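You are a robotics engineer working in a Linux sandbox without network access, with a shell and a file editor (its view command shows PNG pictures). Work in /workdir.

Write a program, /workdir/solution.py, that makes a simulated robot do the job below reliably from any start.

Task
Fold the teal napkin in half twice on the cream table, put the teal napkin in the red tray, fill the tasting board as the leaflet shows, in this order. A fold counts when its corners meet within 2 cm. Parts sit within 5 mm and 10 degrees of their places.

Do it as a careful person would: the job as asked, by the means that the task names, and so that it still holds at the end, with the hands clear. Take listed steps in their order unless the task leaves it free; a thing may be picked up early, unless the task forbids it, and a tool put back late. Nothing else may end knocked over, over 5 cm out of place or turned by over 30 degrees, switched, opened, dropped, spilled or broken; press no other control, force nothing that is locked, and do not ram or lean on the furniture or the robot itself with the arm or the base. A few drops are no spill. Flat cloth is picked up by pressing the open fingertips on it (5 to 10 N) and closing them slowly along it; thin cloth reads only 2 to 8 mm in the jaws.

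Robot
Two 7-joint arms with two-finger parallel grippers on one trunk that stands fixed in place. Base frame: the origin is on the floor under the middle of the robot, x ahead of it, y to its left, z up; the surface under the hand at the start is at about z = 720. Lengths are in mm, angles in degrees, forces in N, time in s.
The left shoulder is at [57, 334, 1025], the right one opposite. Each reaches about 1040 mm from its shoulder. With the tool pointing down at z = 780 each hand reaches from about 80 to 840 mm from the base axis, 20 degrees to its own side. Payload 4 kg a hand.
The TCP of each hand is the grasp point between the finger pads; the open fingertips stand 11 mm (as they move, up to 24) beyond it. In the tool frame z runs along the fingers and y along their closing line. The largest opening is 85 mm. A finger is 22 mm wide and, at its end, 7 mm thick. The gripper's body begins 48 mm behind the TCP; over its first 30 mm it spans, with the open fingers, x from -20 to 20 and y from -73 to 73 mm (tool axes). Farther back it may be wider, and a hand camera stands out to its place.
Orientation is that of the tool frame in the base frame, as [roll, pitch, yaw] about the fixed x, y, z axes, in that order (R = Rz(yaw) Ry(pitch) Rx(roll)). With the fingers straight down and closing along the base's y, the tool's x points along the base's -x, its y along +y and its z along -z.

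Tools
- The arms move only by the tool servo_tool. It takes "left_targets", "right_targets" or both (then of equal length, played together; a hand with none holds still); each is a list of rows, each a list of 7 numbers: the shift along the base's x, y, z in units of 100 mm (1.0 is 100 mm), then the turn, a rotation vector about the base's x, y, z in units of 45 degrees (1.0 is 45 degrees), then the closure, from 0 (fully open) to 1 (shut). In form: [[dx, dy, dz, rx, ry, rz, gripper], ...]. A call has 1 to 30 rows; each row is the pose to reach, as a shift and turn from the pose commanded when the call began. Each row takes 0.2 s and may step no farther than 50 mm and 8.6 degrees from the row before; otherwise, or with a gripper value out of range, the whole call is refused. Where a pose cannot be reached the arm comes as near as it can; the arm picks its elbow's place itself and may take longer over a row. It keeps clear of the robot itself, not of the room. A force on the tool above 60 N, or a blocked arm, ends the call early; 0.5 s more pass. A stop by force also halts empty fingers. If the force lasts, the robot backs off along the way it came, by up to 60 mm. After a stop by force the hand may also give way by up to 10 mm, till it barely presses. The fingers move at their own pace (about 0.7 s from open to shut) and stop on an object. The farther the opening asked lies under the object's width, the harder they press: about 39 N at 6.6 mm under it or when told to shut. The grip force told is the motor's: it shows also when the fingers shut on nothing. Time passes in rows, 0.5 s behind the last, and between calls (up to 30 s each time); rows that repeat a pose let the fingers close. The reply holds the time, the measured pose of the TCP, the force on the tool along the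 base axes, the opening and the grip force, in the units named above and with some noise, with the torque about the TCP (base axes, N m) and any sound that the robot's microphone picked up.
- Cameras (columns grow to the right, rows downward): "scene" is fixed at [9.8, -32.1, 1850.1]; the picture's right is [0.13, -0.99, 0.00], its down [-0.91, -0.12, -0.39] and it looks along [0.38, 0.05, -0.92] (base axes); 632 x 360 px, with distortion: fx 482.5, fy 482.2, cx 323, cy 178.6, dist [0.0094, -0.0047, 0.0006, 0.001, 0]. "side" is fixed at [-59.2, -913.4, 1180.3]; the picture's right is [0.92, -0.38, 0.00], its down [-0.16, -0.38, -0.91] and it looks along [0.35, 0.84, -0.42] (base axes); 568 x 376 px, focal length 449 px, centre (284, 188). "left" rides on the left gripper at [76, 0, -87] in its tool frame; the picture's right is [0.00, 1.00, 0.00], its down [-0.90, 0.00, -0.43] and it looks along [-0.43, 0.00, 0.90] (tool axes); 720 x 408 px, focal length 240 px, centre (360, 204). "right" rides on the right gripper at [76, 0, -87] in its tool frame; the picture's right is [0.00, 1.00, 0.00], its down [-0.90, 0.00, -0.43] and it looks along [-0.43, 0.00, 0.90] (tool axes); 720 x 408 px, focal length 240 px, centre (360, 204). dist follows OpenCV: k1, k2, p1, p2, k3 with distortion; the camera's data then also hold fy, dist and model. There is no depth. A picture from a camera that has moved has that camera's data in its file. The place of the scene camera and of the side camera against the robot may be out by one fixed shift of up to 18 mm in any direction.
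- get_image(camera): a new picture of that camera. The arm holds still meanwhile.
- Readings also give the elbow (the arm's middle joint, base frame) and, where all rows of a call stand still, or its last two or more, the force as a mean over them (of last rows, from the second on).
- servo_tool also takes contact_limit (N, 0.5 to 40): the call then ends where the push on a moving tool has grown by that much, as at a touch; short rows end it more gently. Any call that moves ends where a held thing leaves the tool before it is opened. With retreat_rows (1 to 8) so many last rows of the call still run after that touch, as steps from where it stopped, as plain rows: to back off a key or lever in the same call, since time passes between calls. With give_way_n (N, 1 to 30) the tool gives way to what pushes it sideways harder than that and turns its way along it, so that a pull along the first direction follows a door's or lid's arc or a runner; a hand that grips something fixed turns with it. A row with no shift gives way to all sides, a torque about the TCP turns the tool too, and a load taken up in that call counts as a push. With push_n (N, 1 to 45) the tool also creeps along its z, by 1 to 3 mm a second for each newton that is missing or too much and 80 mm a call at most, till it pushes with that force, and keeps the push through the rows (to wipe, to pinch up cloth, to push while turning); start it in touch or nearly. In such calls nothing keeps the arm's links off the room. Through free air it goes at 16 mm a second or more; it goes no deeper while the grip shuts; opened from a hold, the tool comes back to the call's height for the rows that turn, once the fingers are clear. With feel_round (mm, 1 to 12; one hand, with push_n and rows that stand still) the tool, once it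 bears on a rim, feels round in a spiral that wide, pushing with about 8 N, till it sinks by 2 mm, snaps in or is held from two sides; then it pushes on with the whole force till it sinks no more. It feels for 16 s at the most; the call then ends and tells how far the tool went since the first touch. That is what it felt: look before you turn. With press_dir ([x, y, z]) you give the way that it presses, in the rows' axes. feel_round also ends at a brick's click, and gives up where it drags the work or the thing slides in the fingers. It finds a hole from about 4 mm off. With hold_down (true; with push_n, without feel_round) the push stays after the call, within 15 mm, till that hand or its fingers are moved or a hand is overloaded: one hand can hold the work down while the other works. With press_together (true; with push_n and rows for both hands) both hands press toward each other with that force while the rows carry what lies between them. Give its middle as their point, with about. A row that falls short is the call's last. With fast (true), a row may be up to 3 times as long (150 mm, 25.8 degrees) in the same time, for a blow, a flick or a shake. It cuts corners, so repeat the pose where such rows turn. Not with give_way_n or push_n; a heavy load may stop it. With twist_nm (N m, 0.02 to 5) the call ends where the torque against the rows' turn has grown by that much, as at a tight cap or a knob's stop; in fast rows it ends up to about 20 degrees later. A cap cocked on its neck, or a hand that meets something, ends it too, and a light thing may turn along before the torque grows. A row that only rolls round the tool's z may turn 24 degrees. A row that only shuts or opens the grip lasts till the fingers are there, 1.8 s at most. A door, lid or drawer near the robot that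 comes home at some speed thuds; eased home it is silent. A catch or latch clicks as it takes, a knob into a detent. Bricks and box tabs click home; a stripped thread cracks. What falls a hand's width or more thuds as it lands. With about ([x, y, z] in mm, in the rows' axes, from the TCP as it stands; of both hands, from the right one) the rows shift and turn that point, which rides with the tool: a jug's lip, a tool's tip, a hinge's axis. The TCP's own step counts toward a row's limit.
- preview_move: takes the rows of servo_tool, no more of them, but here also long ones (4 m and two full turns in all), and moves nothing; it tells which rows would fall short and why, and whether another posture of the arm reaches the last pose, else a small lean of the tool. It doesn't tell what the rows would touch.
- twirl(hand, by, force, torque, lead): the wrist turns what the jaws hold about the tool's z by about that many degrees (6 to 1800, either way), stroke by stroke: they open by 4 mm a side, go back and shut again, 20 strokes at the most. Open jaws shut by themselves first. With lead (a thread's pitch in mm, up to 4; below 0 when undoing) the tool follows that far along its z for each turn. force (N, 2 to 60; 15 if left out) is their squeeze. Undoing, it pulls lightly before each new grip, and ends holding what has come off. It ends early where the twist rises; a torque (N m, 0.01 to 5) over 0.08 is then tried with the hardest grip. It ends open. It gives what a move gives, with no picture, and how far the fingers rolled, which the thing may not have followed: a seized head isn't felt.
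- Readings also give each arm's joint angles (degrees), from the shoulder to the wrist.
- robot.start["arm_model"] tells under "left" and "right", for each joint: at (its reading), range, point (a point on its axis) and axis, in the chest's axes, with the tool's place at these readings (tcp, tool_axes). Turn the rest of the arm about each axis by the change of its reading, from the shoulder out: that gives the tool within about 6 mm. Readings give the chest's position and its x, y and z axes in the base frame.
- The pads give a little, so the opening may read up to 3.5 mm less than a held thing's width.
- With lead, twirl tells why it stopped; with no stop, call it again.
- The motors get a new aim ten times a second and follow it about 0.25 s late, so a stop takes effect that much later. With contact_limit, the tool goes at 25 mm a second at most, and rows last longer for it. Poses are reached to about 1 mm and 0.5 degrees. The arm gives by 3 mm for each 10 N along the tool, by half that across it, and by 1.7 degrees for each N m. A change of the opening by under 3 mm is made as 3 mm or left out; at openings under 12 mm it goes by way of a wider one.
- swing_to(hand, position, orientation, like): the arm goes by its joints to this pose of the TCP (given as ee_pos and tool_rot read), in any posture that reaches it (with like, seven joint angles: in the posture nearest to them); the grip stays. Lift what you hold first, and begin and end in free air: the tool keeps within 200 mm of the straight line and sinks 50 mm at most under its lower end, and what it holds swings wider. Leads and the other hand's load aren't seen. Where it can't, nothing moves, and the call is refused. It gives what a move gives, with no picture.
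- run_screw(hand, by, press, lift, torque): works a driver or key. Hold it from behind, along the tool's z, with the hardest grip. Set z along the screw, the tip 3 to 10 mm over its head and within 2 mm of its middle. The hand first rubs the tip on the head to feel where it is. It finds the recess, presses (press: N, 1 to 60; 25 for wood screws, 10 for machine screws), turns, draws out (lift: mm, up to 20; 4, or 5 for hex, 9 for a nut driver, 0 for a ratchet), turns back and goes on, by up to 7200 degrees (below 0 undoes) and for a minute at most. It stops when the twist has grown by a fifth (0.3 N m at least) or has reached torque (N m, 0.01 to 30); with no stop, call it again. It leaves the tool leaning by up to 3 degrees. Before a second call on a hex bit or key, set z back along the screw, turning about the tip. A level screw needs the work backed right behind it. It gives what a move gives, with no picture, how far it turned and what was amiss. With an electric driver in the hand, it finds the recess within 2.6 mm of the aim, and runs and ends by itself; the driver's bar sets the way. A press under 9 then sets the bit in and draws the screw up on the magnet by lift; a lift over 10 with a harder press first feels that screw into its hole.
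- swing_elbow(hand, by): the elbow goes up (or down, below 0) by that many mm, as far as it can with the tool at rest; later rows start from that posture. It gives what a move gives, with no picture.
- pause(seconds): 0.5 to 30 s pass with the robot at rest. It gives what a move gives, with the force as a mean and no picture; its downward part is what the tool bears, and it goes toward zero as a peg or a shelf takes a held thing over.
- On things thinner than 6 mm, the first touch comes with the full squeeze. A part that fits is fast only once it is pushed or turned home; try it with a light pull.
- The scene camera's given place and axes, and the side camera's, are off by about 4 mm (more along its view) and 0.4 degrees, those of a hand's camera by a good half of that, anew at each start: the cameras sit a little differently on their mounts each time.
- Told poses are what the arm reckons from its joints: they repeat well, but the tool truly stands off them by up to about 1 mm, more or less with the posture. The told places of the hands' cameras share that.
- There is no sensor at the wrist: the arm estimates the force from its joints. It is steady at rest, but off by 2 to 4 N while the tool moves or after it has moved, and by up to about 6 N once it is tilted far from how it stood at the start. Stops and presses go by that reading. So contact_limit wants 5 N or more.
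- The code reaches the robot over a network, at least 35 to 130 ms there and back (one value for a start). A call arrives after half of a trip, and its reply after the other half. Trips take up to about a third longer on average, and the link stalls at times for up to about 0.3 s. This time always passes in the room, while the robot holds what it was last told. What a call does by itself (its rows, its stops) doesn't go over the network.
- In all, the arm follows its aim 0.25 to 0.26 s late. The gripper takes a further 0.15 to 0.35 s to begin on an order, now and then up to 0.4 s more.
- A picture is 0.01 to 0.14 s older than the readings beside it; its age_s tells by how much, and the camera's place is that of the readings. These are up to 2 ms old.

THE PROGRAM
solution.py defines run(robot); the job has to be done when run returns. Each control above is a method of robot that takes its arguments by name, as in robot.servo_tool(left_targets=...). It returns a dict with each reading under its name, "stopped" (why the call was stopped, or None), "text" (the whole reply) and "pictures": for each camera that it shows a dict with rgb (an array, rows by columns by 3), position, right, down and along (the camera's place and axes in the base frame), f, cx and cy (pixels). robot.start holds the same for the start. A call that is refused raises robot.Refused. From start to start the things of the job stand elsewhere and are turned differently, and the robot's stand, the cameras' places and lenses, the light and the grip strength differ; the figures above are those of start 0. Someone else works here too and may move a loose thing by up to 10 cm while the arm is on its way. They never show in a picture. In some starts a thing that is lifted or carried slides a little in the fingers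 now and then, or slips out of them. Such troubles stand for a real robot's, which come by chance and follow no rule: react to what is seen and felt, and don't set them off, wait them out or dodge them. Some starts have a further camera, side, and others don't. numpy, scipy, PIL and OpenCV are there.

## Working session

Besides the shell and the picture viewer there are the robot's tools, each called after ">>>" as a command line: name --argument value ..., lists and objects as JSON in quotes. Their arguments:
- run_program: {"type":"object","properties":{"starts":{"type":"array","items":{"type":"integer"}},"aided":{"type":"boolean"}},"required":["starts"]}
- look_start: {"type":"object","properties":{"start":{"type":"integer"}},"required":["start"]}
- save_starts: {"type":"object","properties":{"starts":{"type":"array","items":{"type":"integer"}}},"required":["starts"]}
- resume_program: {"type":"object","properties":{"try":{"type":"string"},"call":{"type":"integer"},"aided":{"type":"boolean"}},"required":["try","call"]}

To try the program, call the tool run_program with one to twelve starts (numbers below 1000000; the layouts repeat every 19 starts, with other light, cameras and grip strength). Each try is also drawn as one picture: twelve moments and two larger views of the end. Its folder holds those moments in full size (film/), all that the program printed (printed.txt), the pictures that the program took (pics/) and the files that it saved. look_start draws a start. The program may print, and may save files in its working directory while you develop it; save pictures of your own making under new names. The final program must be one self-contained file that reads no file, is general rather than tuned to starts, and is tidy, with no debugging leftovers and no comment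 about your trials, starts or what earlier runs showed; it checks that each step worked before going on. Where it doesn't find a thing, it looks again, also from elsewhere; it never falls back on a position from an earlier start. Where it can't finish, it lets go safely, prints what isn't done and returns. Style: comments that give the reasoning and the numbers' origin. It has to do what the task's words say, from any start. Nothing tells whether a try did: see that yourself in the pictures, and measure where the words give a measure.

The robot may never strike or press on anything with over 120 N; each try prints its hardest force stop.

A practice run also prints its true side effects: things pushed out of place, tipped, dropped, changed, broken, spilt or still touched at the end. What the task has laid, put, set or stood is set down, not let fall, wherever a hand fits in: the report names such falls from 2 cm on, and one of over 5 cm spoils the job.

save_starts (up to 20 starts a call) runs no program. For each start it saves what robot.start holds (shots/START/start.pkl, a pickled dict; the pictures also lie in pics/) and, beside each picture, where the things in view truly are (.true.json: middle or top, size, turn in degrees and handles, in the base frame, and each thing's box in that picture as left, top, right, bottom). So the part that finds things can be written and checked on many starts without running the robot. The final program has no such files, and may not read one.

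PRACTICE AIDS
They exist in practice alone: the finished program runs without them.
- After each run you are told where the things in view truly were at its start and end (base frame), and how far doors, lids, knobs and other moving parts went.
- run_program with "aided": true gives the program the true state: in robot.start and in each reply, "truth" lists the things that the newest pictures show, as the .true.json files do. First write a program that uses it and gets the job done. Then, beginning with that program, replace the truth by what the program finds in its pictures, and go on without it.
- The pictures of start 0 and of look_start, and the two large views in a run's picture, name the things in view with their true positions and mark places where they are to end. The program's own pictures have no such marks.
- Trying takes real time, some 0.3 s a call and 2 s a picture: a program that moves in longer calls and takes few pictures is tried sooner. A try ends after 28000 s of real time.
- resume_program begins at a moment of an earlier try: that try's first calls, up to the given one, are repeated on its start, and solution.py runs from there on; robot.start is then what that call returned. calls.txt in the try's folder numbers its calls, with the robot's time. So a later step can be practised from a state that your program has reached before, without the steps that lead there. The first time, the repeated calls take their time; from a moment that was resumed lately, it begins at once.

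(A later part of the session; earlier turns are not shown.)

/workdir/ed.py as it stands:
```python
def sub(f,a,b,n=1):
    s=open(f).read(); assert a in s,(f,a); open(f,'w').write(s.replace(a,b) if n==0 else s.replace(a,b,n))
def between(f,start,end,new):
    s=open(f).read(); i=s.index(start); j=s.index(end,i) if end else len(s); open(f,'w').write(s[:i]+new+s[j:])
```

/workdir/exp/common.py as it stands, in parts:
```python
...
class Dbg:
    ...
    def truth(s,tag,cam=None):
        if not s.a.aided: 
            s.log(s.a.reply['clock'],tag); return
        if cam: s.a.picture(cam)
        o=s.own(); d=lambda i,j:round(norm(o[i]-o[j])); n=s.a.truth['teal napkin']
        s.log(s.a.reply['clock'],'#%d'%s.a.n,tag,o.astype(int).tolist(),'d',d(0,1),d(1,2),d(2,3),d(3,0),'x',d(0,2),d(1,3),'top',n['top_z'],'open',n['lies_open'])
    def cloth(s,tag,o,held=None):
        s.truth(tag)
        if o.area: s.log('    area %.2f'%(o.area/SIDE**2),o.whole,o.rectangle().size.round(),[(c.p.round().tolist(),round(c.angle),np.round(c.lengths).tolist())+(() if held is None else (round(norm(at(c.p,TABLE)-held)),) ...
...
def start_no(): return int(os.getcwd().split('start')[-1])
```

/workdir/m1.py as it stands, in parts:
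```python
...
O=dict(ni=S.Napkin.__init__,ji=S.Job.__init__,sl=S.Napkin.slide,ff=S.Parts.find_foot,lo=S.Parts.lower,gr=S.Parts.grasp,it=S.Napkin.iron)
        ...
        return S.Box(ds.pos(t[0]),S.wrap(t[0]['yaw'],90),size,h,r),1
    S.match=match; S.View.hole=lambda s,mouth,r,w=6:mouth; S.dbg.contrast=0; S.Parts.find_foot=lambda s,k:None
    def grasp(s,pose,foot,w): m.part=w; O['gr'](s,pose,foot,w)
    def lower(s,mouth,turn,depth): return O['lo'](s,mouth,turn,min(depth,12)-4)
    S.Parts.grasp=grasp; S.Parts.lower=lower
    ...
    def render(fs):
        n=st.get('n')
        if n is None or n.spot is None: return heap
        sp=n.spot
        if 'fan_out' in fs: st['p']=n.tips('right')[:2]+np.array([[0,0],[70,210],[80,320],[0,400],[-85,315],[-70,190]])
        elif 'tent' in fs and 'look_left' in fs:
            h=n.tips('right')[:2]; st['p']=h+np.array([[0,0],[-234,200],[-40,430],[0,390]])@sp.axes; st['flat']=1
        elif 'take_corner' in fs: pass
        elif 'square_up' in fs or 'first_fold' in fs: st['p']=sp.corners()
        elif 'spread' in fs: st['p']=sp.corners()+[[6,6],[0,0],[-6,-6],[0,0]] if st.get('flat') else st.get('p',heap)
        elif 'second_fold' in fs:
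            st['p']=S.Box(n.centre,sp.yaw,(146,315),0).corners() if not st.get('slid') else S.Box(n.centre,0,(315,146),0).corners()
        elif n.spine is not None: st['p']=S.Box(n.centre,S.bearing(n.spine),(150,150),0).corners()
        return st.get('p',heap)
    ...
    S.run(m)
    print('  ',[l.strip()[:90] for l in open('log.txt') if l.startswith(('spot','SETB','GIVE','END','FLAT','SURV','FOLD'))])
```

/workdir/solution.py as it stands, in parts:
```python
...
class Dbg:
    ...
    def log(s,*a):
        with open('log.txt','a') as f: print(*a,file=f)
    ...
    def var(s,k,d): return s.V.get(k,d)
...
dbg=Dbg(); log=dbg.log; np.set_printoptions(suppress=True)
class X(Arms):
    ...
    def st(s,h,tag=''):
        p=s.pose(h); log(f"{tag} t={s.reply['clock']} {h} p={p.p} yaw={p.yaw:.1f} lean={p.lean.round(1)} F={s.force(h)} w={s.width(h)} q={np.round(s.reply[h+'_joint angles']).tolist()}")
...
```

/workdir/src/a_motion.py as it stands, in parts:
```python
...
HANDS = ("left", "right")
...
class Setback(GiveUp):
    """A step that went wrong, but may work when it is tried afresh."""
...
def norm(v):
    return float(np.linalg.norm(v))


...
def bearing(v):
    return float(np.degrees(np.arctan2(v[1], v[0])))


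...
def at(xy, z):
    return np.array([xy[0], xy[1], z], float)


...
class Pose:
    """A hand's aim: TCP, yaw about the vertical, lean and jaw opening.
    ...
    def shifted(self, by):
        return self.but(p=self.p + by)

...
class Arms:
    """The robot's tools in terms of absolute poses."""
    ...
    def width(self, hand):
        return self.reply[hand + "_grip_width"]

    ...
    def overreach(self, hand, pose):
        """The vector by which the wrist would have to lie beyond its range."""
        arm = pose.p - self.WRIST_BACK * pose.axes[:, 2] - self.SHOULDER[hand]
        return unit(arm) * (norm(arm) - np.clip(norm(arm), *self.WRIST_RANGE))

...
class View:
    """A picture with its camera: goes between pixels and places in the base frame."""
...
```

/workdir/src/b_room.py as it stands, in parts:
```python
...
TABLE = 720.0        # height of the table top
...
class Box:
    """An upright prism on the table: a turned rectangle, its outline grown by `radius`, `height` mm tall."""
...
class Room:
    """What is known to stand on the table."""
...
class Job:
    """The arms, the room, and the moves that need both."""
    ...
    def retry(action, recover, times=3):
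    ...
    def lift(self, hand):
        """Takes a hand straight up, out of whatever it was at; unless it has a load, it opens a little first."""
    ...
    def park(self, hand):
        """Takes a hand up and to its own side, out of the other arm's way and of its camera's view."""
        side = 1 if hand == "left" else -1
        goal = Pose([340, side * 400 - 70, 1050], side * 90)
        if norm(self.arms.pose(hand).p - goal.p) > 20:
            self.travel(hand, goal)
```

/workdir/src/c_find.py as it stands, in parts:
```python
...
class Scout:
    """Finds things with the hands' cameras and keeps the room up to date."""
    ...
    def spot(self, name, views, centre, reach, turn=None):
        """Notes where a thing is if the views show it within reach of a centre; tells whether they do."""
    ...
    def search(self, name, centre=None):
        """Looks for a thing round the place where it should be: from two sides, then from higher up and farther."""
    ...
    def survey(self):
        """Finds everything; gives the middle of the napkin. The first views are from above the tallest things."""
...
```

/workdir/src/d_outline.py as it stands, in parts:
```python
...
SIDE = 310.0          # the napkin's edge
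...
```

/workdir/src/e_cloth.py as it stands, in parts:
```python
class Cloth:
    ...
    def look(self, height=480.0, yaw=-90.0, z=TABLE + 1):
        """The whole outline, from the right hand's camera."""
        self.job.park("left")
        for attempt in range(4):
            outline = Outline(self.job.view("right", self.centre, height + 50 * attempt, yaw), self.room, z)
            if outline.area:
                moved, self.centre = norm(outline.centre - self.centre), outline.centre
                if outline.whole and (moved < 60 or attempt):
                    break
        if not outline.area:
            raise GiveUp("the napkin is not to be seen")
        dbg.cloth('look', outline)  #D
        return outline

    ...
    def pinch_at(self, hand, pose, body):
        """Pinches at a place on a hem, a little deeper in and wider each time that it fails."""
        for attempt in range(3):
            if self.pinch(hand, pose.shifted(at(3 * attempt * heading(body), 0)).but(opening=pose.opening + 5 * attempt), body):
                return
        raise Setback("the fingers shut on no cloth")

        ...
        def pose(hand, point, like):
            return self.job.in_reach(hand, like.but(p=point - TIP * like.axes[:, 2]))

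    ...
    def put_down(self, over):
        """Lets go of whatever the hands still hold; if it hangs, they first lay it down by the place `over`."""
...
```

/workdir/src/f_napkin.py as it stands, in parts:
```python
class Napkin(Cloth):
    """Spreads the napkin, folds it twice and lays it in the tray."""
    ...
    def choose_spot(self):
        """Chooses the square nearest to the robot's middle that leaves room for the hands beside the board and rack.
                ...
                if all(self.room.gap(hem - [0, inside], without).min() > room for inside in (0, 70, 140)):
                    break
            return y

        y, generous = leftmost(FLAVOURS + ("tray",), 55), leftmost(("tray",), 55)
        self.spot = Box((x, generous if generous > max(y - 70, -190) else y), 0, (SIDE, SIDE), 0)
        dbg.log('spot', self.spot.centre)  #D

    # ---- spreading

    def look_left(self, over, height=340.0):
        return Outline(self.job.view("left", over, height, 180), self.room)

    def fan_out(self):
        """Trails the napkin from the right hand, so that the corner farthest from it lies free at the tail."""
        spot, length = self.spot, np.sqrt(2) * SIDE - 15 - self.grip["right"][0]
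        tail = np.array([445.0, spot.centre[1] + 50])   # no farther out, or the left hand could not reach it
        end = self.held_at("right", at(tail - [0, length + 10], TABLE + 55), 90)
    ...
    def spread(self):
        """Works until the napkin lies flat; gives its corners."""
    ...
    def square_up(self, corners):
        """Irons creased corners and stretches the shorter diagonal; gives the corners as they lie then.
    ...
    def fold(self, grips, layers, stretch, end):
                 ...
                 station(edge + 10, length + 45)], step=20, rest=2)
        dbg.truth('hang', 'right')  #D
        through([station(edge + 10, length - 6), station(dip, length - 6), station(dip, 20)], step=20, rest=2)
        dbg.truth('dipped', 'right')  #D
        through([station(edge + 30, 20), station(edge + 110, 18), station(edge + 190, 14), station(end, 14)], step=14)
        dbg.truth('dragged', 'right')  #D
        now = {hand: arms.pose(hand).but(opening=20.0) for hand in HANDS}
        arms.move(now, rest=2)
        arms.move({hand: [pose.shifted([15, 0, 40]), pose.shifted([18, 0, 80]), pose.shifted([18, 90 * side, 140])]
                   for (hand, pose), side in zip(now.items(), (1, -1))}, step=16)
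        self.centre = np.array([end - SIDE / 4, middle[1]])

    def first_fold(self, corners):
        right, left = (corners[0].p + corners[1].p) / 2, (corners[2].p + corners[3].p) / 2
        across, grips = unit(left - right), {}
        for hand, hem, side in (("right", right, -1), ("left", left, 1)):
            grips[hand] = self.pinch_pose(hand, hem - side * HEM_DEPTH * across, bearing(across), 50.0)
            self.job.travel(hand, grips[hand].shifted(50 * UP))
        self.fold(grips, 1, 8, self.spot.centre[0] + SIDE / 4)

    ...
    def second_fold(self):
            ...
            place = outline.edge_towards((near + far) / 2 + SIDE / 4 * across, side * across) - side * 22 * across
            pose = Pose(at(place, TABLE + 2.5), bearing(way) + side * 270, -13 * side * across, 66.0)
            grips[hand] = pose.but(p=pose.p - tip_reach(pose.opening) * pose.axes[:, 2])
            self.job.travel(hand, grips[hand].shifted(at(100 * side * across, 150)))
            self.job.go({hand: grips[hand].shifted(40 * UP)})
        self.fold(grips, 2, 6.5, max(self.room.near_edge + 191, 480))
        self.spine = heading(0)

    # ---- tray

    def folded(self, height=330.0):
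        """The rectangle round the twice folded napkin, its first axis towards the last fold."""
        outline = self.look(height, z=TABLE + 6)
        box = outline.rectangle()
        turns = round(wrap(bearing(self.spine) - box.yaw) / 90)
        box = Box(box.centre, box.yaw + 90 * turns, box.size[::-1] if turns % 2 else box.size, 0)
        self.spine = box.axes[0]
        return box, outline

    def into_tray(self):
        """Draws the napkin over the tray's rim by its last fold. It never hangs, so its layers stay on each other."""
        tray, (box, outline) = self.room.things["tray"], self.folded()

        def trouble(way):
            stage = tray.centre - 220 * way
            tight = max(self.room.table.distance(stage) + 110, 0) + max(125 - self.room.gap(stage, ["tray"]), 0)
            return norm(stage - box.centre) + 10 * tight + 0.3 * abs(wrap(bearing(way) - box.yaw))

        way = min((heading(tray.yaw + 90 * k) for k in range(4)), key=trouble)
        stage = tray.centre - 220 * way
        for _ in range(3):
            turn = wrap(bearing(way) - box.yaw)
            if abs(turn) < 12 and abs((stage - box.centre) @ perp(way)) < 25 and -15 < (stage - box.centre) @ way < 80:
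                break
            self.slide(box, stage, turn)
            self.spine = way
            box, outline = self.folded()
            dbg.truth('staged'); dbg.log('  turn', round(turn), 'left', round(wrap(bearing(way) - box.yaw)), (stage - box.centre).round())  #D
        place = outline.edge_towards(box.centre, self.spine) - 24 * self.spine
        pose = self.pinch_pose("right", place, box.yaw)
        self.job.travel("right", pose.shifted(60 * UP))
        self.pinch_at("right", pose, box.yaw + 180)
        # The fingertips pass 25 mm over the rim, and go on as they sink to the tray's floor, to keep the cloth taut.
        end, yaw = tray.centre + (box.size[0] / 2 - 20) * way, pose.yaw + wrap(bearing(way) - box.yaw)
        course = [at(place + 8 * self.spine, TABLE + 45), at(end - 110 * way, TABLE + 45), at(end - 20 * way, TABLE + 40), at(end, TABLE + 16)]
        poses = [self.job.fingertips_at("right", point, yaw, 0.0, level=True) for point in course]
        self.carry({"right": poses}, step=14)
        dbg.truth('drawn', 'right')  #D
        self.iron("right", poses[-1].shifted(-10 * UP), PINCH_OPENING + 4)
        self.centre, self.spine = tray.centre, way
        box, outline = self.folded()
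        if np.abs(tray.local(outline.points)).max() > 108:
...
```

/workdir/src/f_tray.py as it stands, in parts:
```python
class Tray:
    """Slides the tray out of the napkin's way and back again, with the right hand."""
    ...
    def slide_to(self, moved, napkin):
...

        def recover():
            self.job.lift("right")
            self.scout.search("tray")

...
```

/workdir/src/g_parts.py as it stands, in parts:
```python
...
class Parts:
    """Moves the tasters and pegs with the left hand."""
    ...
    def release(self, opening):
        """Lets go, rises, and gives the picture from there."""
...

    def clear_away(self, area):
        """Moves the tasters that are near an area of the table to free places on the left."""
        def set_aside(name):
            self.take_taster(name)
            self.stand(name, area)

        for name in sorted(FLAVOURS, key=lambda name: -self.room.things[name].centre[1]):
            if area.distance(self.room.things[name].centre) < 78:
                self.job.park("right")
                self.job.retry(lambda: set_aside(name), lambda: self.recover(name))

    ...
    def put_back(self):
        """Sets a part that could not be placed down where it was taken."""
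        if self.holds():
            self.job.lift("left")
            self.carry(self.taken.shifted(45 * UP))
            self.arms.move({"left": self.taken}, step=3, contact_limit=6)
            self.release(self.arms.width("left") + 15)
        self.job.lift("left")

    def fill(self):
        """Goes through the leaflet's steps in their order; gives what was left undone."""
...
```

```bash
cd /workdir && cat > src/h_run.py <<'E'


# --------------------------------------------------------------------- job

def run(robot):
    job = Job(Arms(robot), Room())
    scout = Scout(job)
    tray, parts, undone = Tray(job, scout), Parts(job, scout), []

    def attempt(what, action):
        try:
            action()
            dbg.log('DONE', what, job.arms.reply['clock'], dbg.now())  #D
            return True
        except GiveUp as why:
            undone.append(f"{what}: {why}")
            dbg.log('GIVEUP', undone[-1])  #D
            return False

    def make_room():
        napkin.centre = scout.survey().centre
        napkin.choose_spot()
        tray.clear_away(napkin.work_area(), napkin.centre)

    def set_tasters_aside():
        try:
            parts.clear_away(napkin.spot)
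        finally:
            parts.put_back()

    napkin = Napkin(job, None)
    if attempt("the whole job", make_room):
        if dbg.var('napkin', 1):  #D
         attempt("clearing the table", set_tasters_aside)
         if attempt("folding the napkin", napkin.fold_twice):
            attempt("putting the napkin in the tray", lambda: job.retry(lambda: napkin.into_tray(tray.look()), tray.recover))
        attempt("putting the tray back", lambda: tray.slide_to(np.zeros(2), napkin.centre))
        if dbg.var('board', 1):  #D
         attempt("filling the board", lambda: undone.extend(parts.fill()))
        for hand in HANDS:
            attempt(f"clearing the {hand} hand", lambda: job.park(hand))
    dbg.truth('END', 'scene')  #D
    print("Not done: " + "; ".join(undone) if undone else "The job is done.")
E
cat > exp/e11.py <<'E'
run0=run; Arms=X
Dbg.now=lambda s:time.strftime('%M:%S')
def run(robot):
    k=start_no(); dbg.cap=450; dbg.V=dict(napkin=not 1900<=k<3800,board=k>=1900)
    try: run0(robot)
    except Limit: log('LIMIT')
E
python3 - <<'E'
from ed import *
f='src/f_tray.py'
between(f,"\n        def recover():","    def clear_away",'''        self.job.retry(action, self.recover)

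    def recover(self):
        self.job.lift("right")
        self.scout.search("tray")

''')
f='src/g_parts.py'
sub(f,'''            self.release(self.arms.width("left") + 15)
        self.job.lift("left")''','''            self.release(self.arms.width("left") + 15)
        elif self.arms.pose("left").p[2] < TABLE + 90:
            self.job.lift("left")''')
f='src/f_napkin.py'
sub(f,"    # ---- spreading\n",'''    def work_area(self):
        """The spot and the strip between it and the table's near edge."""
        strip = self.spot.centre[0] - SIDE / 2 - self.room.near_edge
        return Box(self.spot.centre - [strip / 2, 0], 0, (SIDE + strip, SIDE), 0)

    # ---- spreading
''')
sub(f,"        dbg.cloth('look', outline)  #D\n","",1) if False else None
sub(f,"    # ---- tray\n",'''    def fold_twice(self):
        def action():
            corners = self.square_up(self.spread())
            dbg.log('FLAT', self.arms.reply['clock'], dbg.now())  #D
            if corners is None:
                raise Setback("the napkin does not lie square")
            self.first_fold(corners)
            self.second_fold()
            self.folded()

        try:
            self.job.retry(action, lambda: self.put_down(self.spot.centre))
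        finally:
            self.put_down(self.spot.centre)

    # ---- tray
''')
sub(f,'''    def into_tray(self):''','''    def into_tray(self, tray):''')
sub(f,'''        tray, (box, outline) = self.room.things["tray"], self.folded()
''','''        box, outline = self.folded()
''')
sub(f,"            return norm(stage - box.centre) + 10 * tight","            tight += norm(self.arms.overreach(\"right\", Pose(at(stage, TABLE + 15), 0)))\n            return norm(stage - box.centre) + 10 * tight")
sub(f,'''        self.pinch_at("right", pose, box.yaw + 180)
''','''        self.pinch_at("right", pose, box.yaw + 180)
        dbg.truth('spine', 'right')  #D
''')
E
sed -n '/def put_down/,$p' src/e_cloth.py | head -8; ./build.sh common e11; cat mock.py | head -60
```

```text
    def put_down(self, over):
        """Lets go of whatever the hands still hold; if it hangs, they first lay it down by the place `over`."""
        holding = [hand for hand in HANDS if self.holds(hand)]
        for hand in set(HANDS) - set(holding):
            if self.arms.opening[hand] < 30:
                self.let_go({hand: np.zeros(2)})
            self.job.park(hand)
        if holding:
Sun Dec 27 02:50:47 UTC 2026
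"""Kinematic stand-in for the robot: catches exceptions, refused rows, unreachable poses and hand collisions."""
import sys,pickle,inspect,os,numpy as np,cv2
from scipy.spatial.transform import Rotation as R
import solution as S, tr
class Refused(Exception): pass
class Mock:
    Refused=Refused
    def __init__(s,k):
        s.start=pickle.load(open(f'/workdir/shots/{k}/start.pkl','rb')); s.start['truth']=tr.truth(k); s.r={k:v for k,v in s.start.items() if k!='pictures'}
        s.r['text']=''; s.r['stopped']=None; s.poly=None; s.warn=set(); s.render=None
    def rot(s,h): return R.from_euler('xyz',s.r[h+'_tool_rot'],degrees=True)
    def put(s,h,p,q): s.r[h+'_ee_pos']=list(p); s.r[h+'_tool_rot']=list(q.as_euler('xyz',degrees=True))
    def swing_to(s,hand,position,orientation,like=None):
        s.put(hand,position,R.from_euler('xyz',orientation,degrees=True)); s.r[hand+'_joint angles']=like[:6]+[90 if hand=='left' else 116]; return dict(s.r)
    def pause(s,seconds): s.r['clock']+=seconds; return dict(s.r)
    def where(s): return '<'.join(f.function for f in inspect.stack()[2:8] if f.function not in('call','play','move','go','carry','run','<module>','servo_tool'))
    def servo_tool(s,left_targets=None,right_targets=None,**o):
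        T={h:t for h,t in(('left',left_targets),('right',right_targets)) if t}; base={h:(np.array(s.r[h+'_ee_pos']),s.rot(h)) for h in T}
        assert len({len(t) for t in T.values()})==1
        n=len(next(iter(T.values()))); assert 1<=n<=30
        for i in range(n):
            for h,t in T.items():
                p=base[h][0]+100*np.array(t[i][:3]); q=R.from_rotvec(45*np.array(t[i][3:6]),degrees=True)*base[h][1]
                k=3 if o.get('fast') else 1
                if np.linalg.norm(p-s.r[h+'_ee_pos'])>50*k or np.degrees((q*s.rot(h).inv()).magnitude())>8.6*k: raise Refused(f'row {i} too long {h} {p} {s.r[h+"_ee_pos"]}')
                s.put(h,p,q); w=getattr(s,'part',2) if h=='left' else 2; s.r[h+'_grip_width']=max(85*(1-t[i][6]),w); s.r[h+'_finger_force']=30*(85*(1-t[i][6])<w)
                if h=='left' and t[i][6]<0.02: s.part=2
                d=np.linalg.norm(p-310*q.as_matrix()[:,2]-S.Arms.SHOULDER[h])
                if not 265<d<728: s.note(f'REACH {h} {d:.0f}')
            a=S.dbg.a
            if a is not None:
                P={}
                for h in S.HANDS:
                    old=a.reply; a.reply=s.r; P[h]=a.pose(h); P[h].opening=s.r[h+'_grip_width']; a.reply=old
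                g=S.hands_gap(P['left'],P['right'])
                if g<12: s.note(f'HANDS {g:.0f}')
                if getattr(s,'room',None) and s.room.table:
                    for h in T:
                        g=s.room.hand_gap(P[h],[n for n,b in s.room.things.items() if n in S.FLAVOURS+('rack','tray') and b.distance(P[h].p[:2])<(12 if n=='tray' else 0) and not any(f.function in('pinch','trail','iron') for f in inspect.stack(0))]) if s.room.hand_gap(P[h])<2 else 9
                        if g<2: s.note(f'ROOM {h} {g:.0f}')
        if a is not None:
            for h in T:
                e=a.yaw[h]-a.middle_yaw(h,np.array(s.r[h+'_ee_pos']))
                if abs(e)>163: s.note(f'YAW {h} {e:.0f}')
        s.r['clock']=round(s.r['clock']+0.2*n+0.6,1); return dict(s.r)
    def note(s,t):
        w=s.where(); k=(t.rsplit(' ',1)[0],w)
        if k not in s.warn: s.warn.add(k); print('   ',t,w)
    def get_image(s,camera):
        if camera not in S.HANDS: return {'pictures':{camera:s.start['pictures']['scene']}}
        A=s.rot(camera).as_matrix(); pic=dict(position=s.r[camera+'_ee_pos']+A@[76,0,-87],right=A@[0,1,0],down=A@[-.902,0,-.431],along=A@[-.431,0,.902],f=240,cx=360,cy=204,rgb=np.zeros((408,720,3),np.uint8)+np.uint8([200,190,160]))
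        poly=s.render([f.function for f in inspect.stack()]) if s.render else None
        if poly is not None:
            v=S.View(pic); pts=np.concatenate([np.linspace(a,b,40) for a,b in zip(poly,np.roll(poly,-1,0))])
            cv2.fillPoly(pic['rgb'],[np.clip(v.pixels(np.c_[pts,np.full(len(pts),721)]),-3000,3000).astype(np.int32)],(30,125,125))
        return {'pictures':{camera:pic}}
```

```bash
cd /workdir && python3 - <<'E'
from ed import *
f='m1.py'
sub(f,"S.Parts.find_foot=lambda s,k:None","S.View.peg_end=lambda s,foot,r:foot; S.dbg.band=0; S.rate=lambda *a:[1]; S.LAYER=0.5")
sub(f,"def grasp(s,pose,foot,w): m.part=w; O['gr'](s,pose,foot,w)","def grasp(s,pose,foot,w,*r): m.part=w; O['gr'](s,pose,foot,w,*r)")
sub(f,"def lower(s,mouth,turn,depth): return O['lo'](s,mouth,turn,min(depth,12)-4)","def lower(s,mouth,turn,depth,f=7): return O['lo'](s,mouth,turn,min(depth,12),f)")
sub(f,"('spot','SETB','GIVE','END','FLAT','SURV','FOLD')","('spot','SETB','GIVE')")
sub(f,"        elif 'second_fold' in fs:","        elif 'second_fold' in fs and 'fold' not in fs:")
sub(f,"        elif n.spine is not None:","        elif n.spine is not None and 'into_tray' in fs and 'folded' in fs and st.get('ironed'): st['p']=S.Box(n.centre,S.bearing(n.spine),(150,150),0).corners()\n        elif n.spine is not None:")
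E
(python3 m1.py $(seq 3800 3809) > /tmp/a.txt 2>&1 & python3 m1.py $(seq 3810 3818) > /tmp/b.txt 2>&1; wait); cat /tmp/a.txt /tmp/b.txt | cut -c1-170 | head -120
```

```text
start 3800
    REACH left 729 fold
    YAW left 164 
    ROOM right -5 
    ROOM right -9 touch
    ROOM right -22 press<iron
The job is done.
   []
start 3801
    REACH left 728 fold
    ROOM right -7 
    ROOM right -10 touch
    ROOM right -24 press<iron
The job is done.
   []
start 3802
    REACH left 728 fold
    ROOM right -5 
    ROOM right -9 touch
    ROOM right -22 press<iron
The job is done.
   ['spot [ 450. -165.]']
start 3803
    YAW left 164 
    ROOM right -5 
    ROOM right -9 touch
    ROOM right -22 press<iron
The job is done.
   []
start 3804
    ROOM right -5 
    ROOM right -9 touch
    ROOM right -22 press<iron
The job is done.
   ['spot [ 450. -180.]']
start 3805
    ROOM right -5 
    ROOM right -9 touch
    ROOM right -22 press<iron
The job is done.
   ['spot [ 475. -150.]']
start 3806
    ROOM left -7 
    ROOM right -5 
    ROOM right -9 touch
    ROOM right -22 press<iron
The job is done.
   ['spot [ 525. -170.]']
start 3807
    ROOM right -5 
    ROOM right -9 touch
    ROOM right -22 press<iron
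The job is done.
   ['spot [ 450. -155.]']
start 3808
    REACH left 729 fold
    YAW left 165 
    ROOM right -5 
    ROOM right -9 touch
    ROOM right -22 press<iron
The job is done.
   ['SETBACK no hand can get at the napkin there', 'spot [ 450. -185.]']
start 3809
    ROOM left -2 
    REACH left 730 fold
    ROOM right -5 
    ROOM right -9 touch
    ROOM right -22 press<iron
The job is done.
   ['spot [525. -70.]']
start 3810
    REACH left 728 fold
    ROOM right -8 
    ROOM right -11 touch
    ROOM right -25 press<iron
The job is done.
   ['spot [ 450. -155.]', 'spot [ 525. -175.]']
start 3811
    REACH left 729 fold
    ROOM right -5 
    ROOM right -9 touch
    ROOM right -22 press<iron
The job is done.
   ['spot [ 475. -135.]', 'spot [ 525. -175.]']
start 3812
    ROOM right -5 
    ROOM right -9 touch
    ROOM right -22 press<iron
The job is done.
   ['spot [450. -55.]', 'spot [525. -65.]']
start 3813
    YAW right 166 slide
    YAW right 166 
    YAW left 164 
    ROOM right -5 
    ROOM right -9 touch
    ROOM right -22 press<iron
The job is done.
   ['spot [ 450. -145.]']
start 3814
    REACH left 729 fold
    YAW left 163 
    ROOM right -5 
    ROOM right -9 touch
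    ROOM right -22 press<iron
The job is done.
   ['spot [ 450. -135.]', 'spot [ 450. -110.]']
start 3815
    REACH left 729 fold
    YAW left 165 
    ROOM right -5 
    ROOM right -9 touch
    ROOM right -22 press<iron
The job is done.
   ['spot [450. -70.]']
start 3816
    ROOM right -5 
    ROOM right -9 touch
    ROOM right -22 press<iron
The job is done.
```

```bash
cd /workdir && python3 - <<'E'
from ed import *
sub('mock.py',"inspect.stack()[2:8]","inspect.stack(0)[2:12]")
sub('src/f_napkin.py',"pose.shifted([18, 90 * side, 140])","pose.shifted([-10, 90 * side, 140])")
E
./build.sh common e11; python3 m1.py 3806 3808 3809 3817 3818 3800 2>&1 | grep -v into_tray | cut -c1-170; grep -B3 -A3 SETB /tmp/mk_start0/log.txt | head
```

```text
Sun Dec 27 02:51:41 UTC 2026
start 3806
    ROOM left -7 travel<over<stand
The job is done.
   ['spot [450. -20.]']
start 3808
    REACH left 729 fold<first_fold<action<retry<fold_twice
    YAW left 165 through<fold<second_fold<action
The job is done.
   ['spot [ 450. -185.]']
start 3809
    ROOM left -2 travel<over<stand
    REACH left 730 fold<first_fold<action<retry<fold_twice
The job is done.
   ['spot [525. -70.]']
start 3817
    REACH left 729 fold<first_fold<action<retry<fold_twice
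    REACH left 729 fold<second_fold<action<retry<fold_twice
The job is done.
   ['spot [ 525. -170.]']
start 3818
    REACH left 729 fold<first_fold<action<retry<fold_twice
The job is done.
   ['spot [ 450. -155.]', 'SETBACK no hand can get at the napkin there']
start 3800
    REACH left 729 fold<first_fold<action<retry<fold_twice
    YAW left 164 through<fold<second_fold<action
The job is done.
   ['spot [ 450. -155.]']
```

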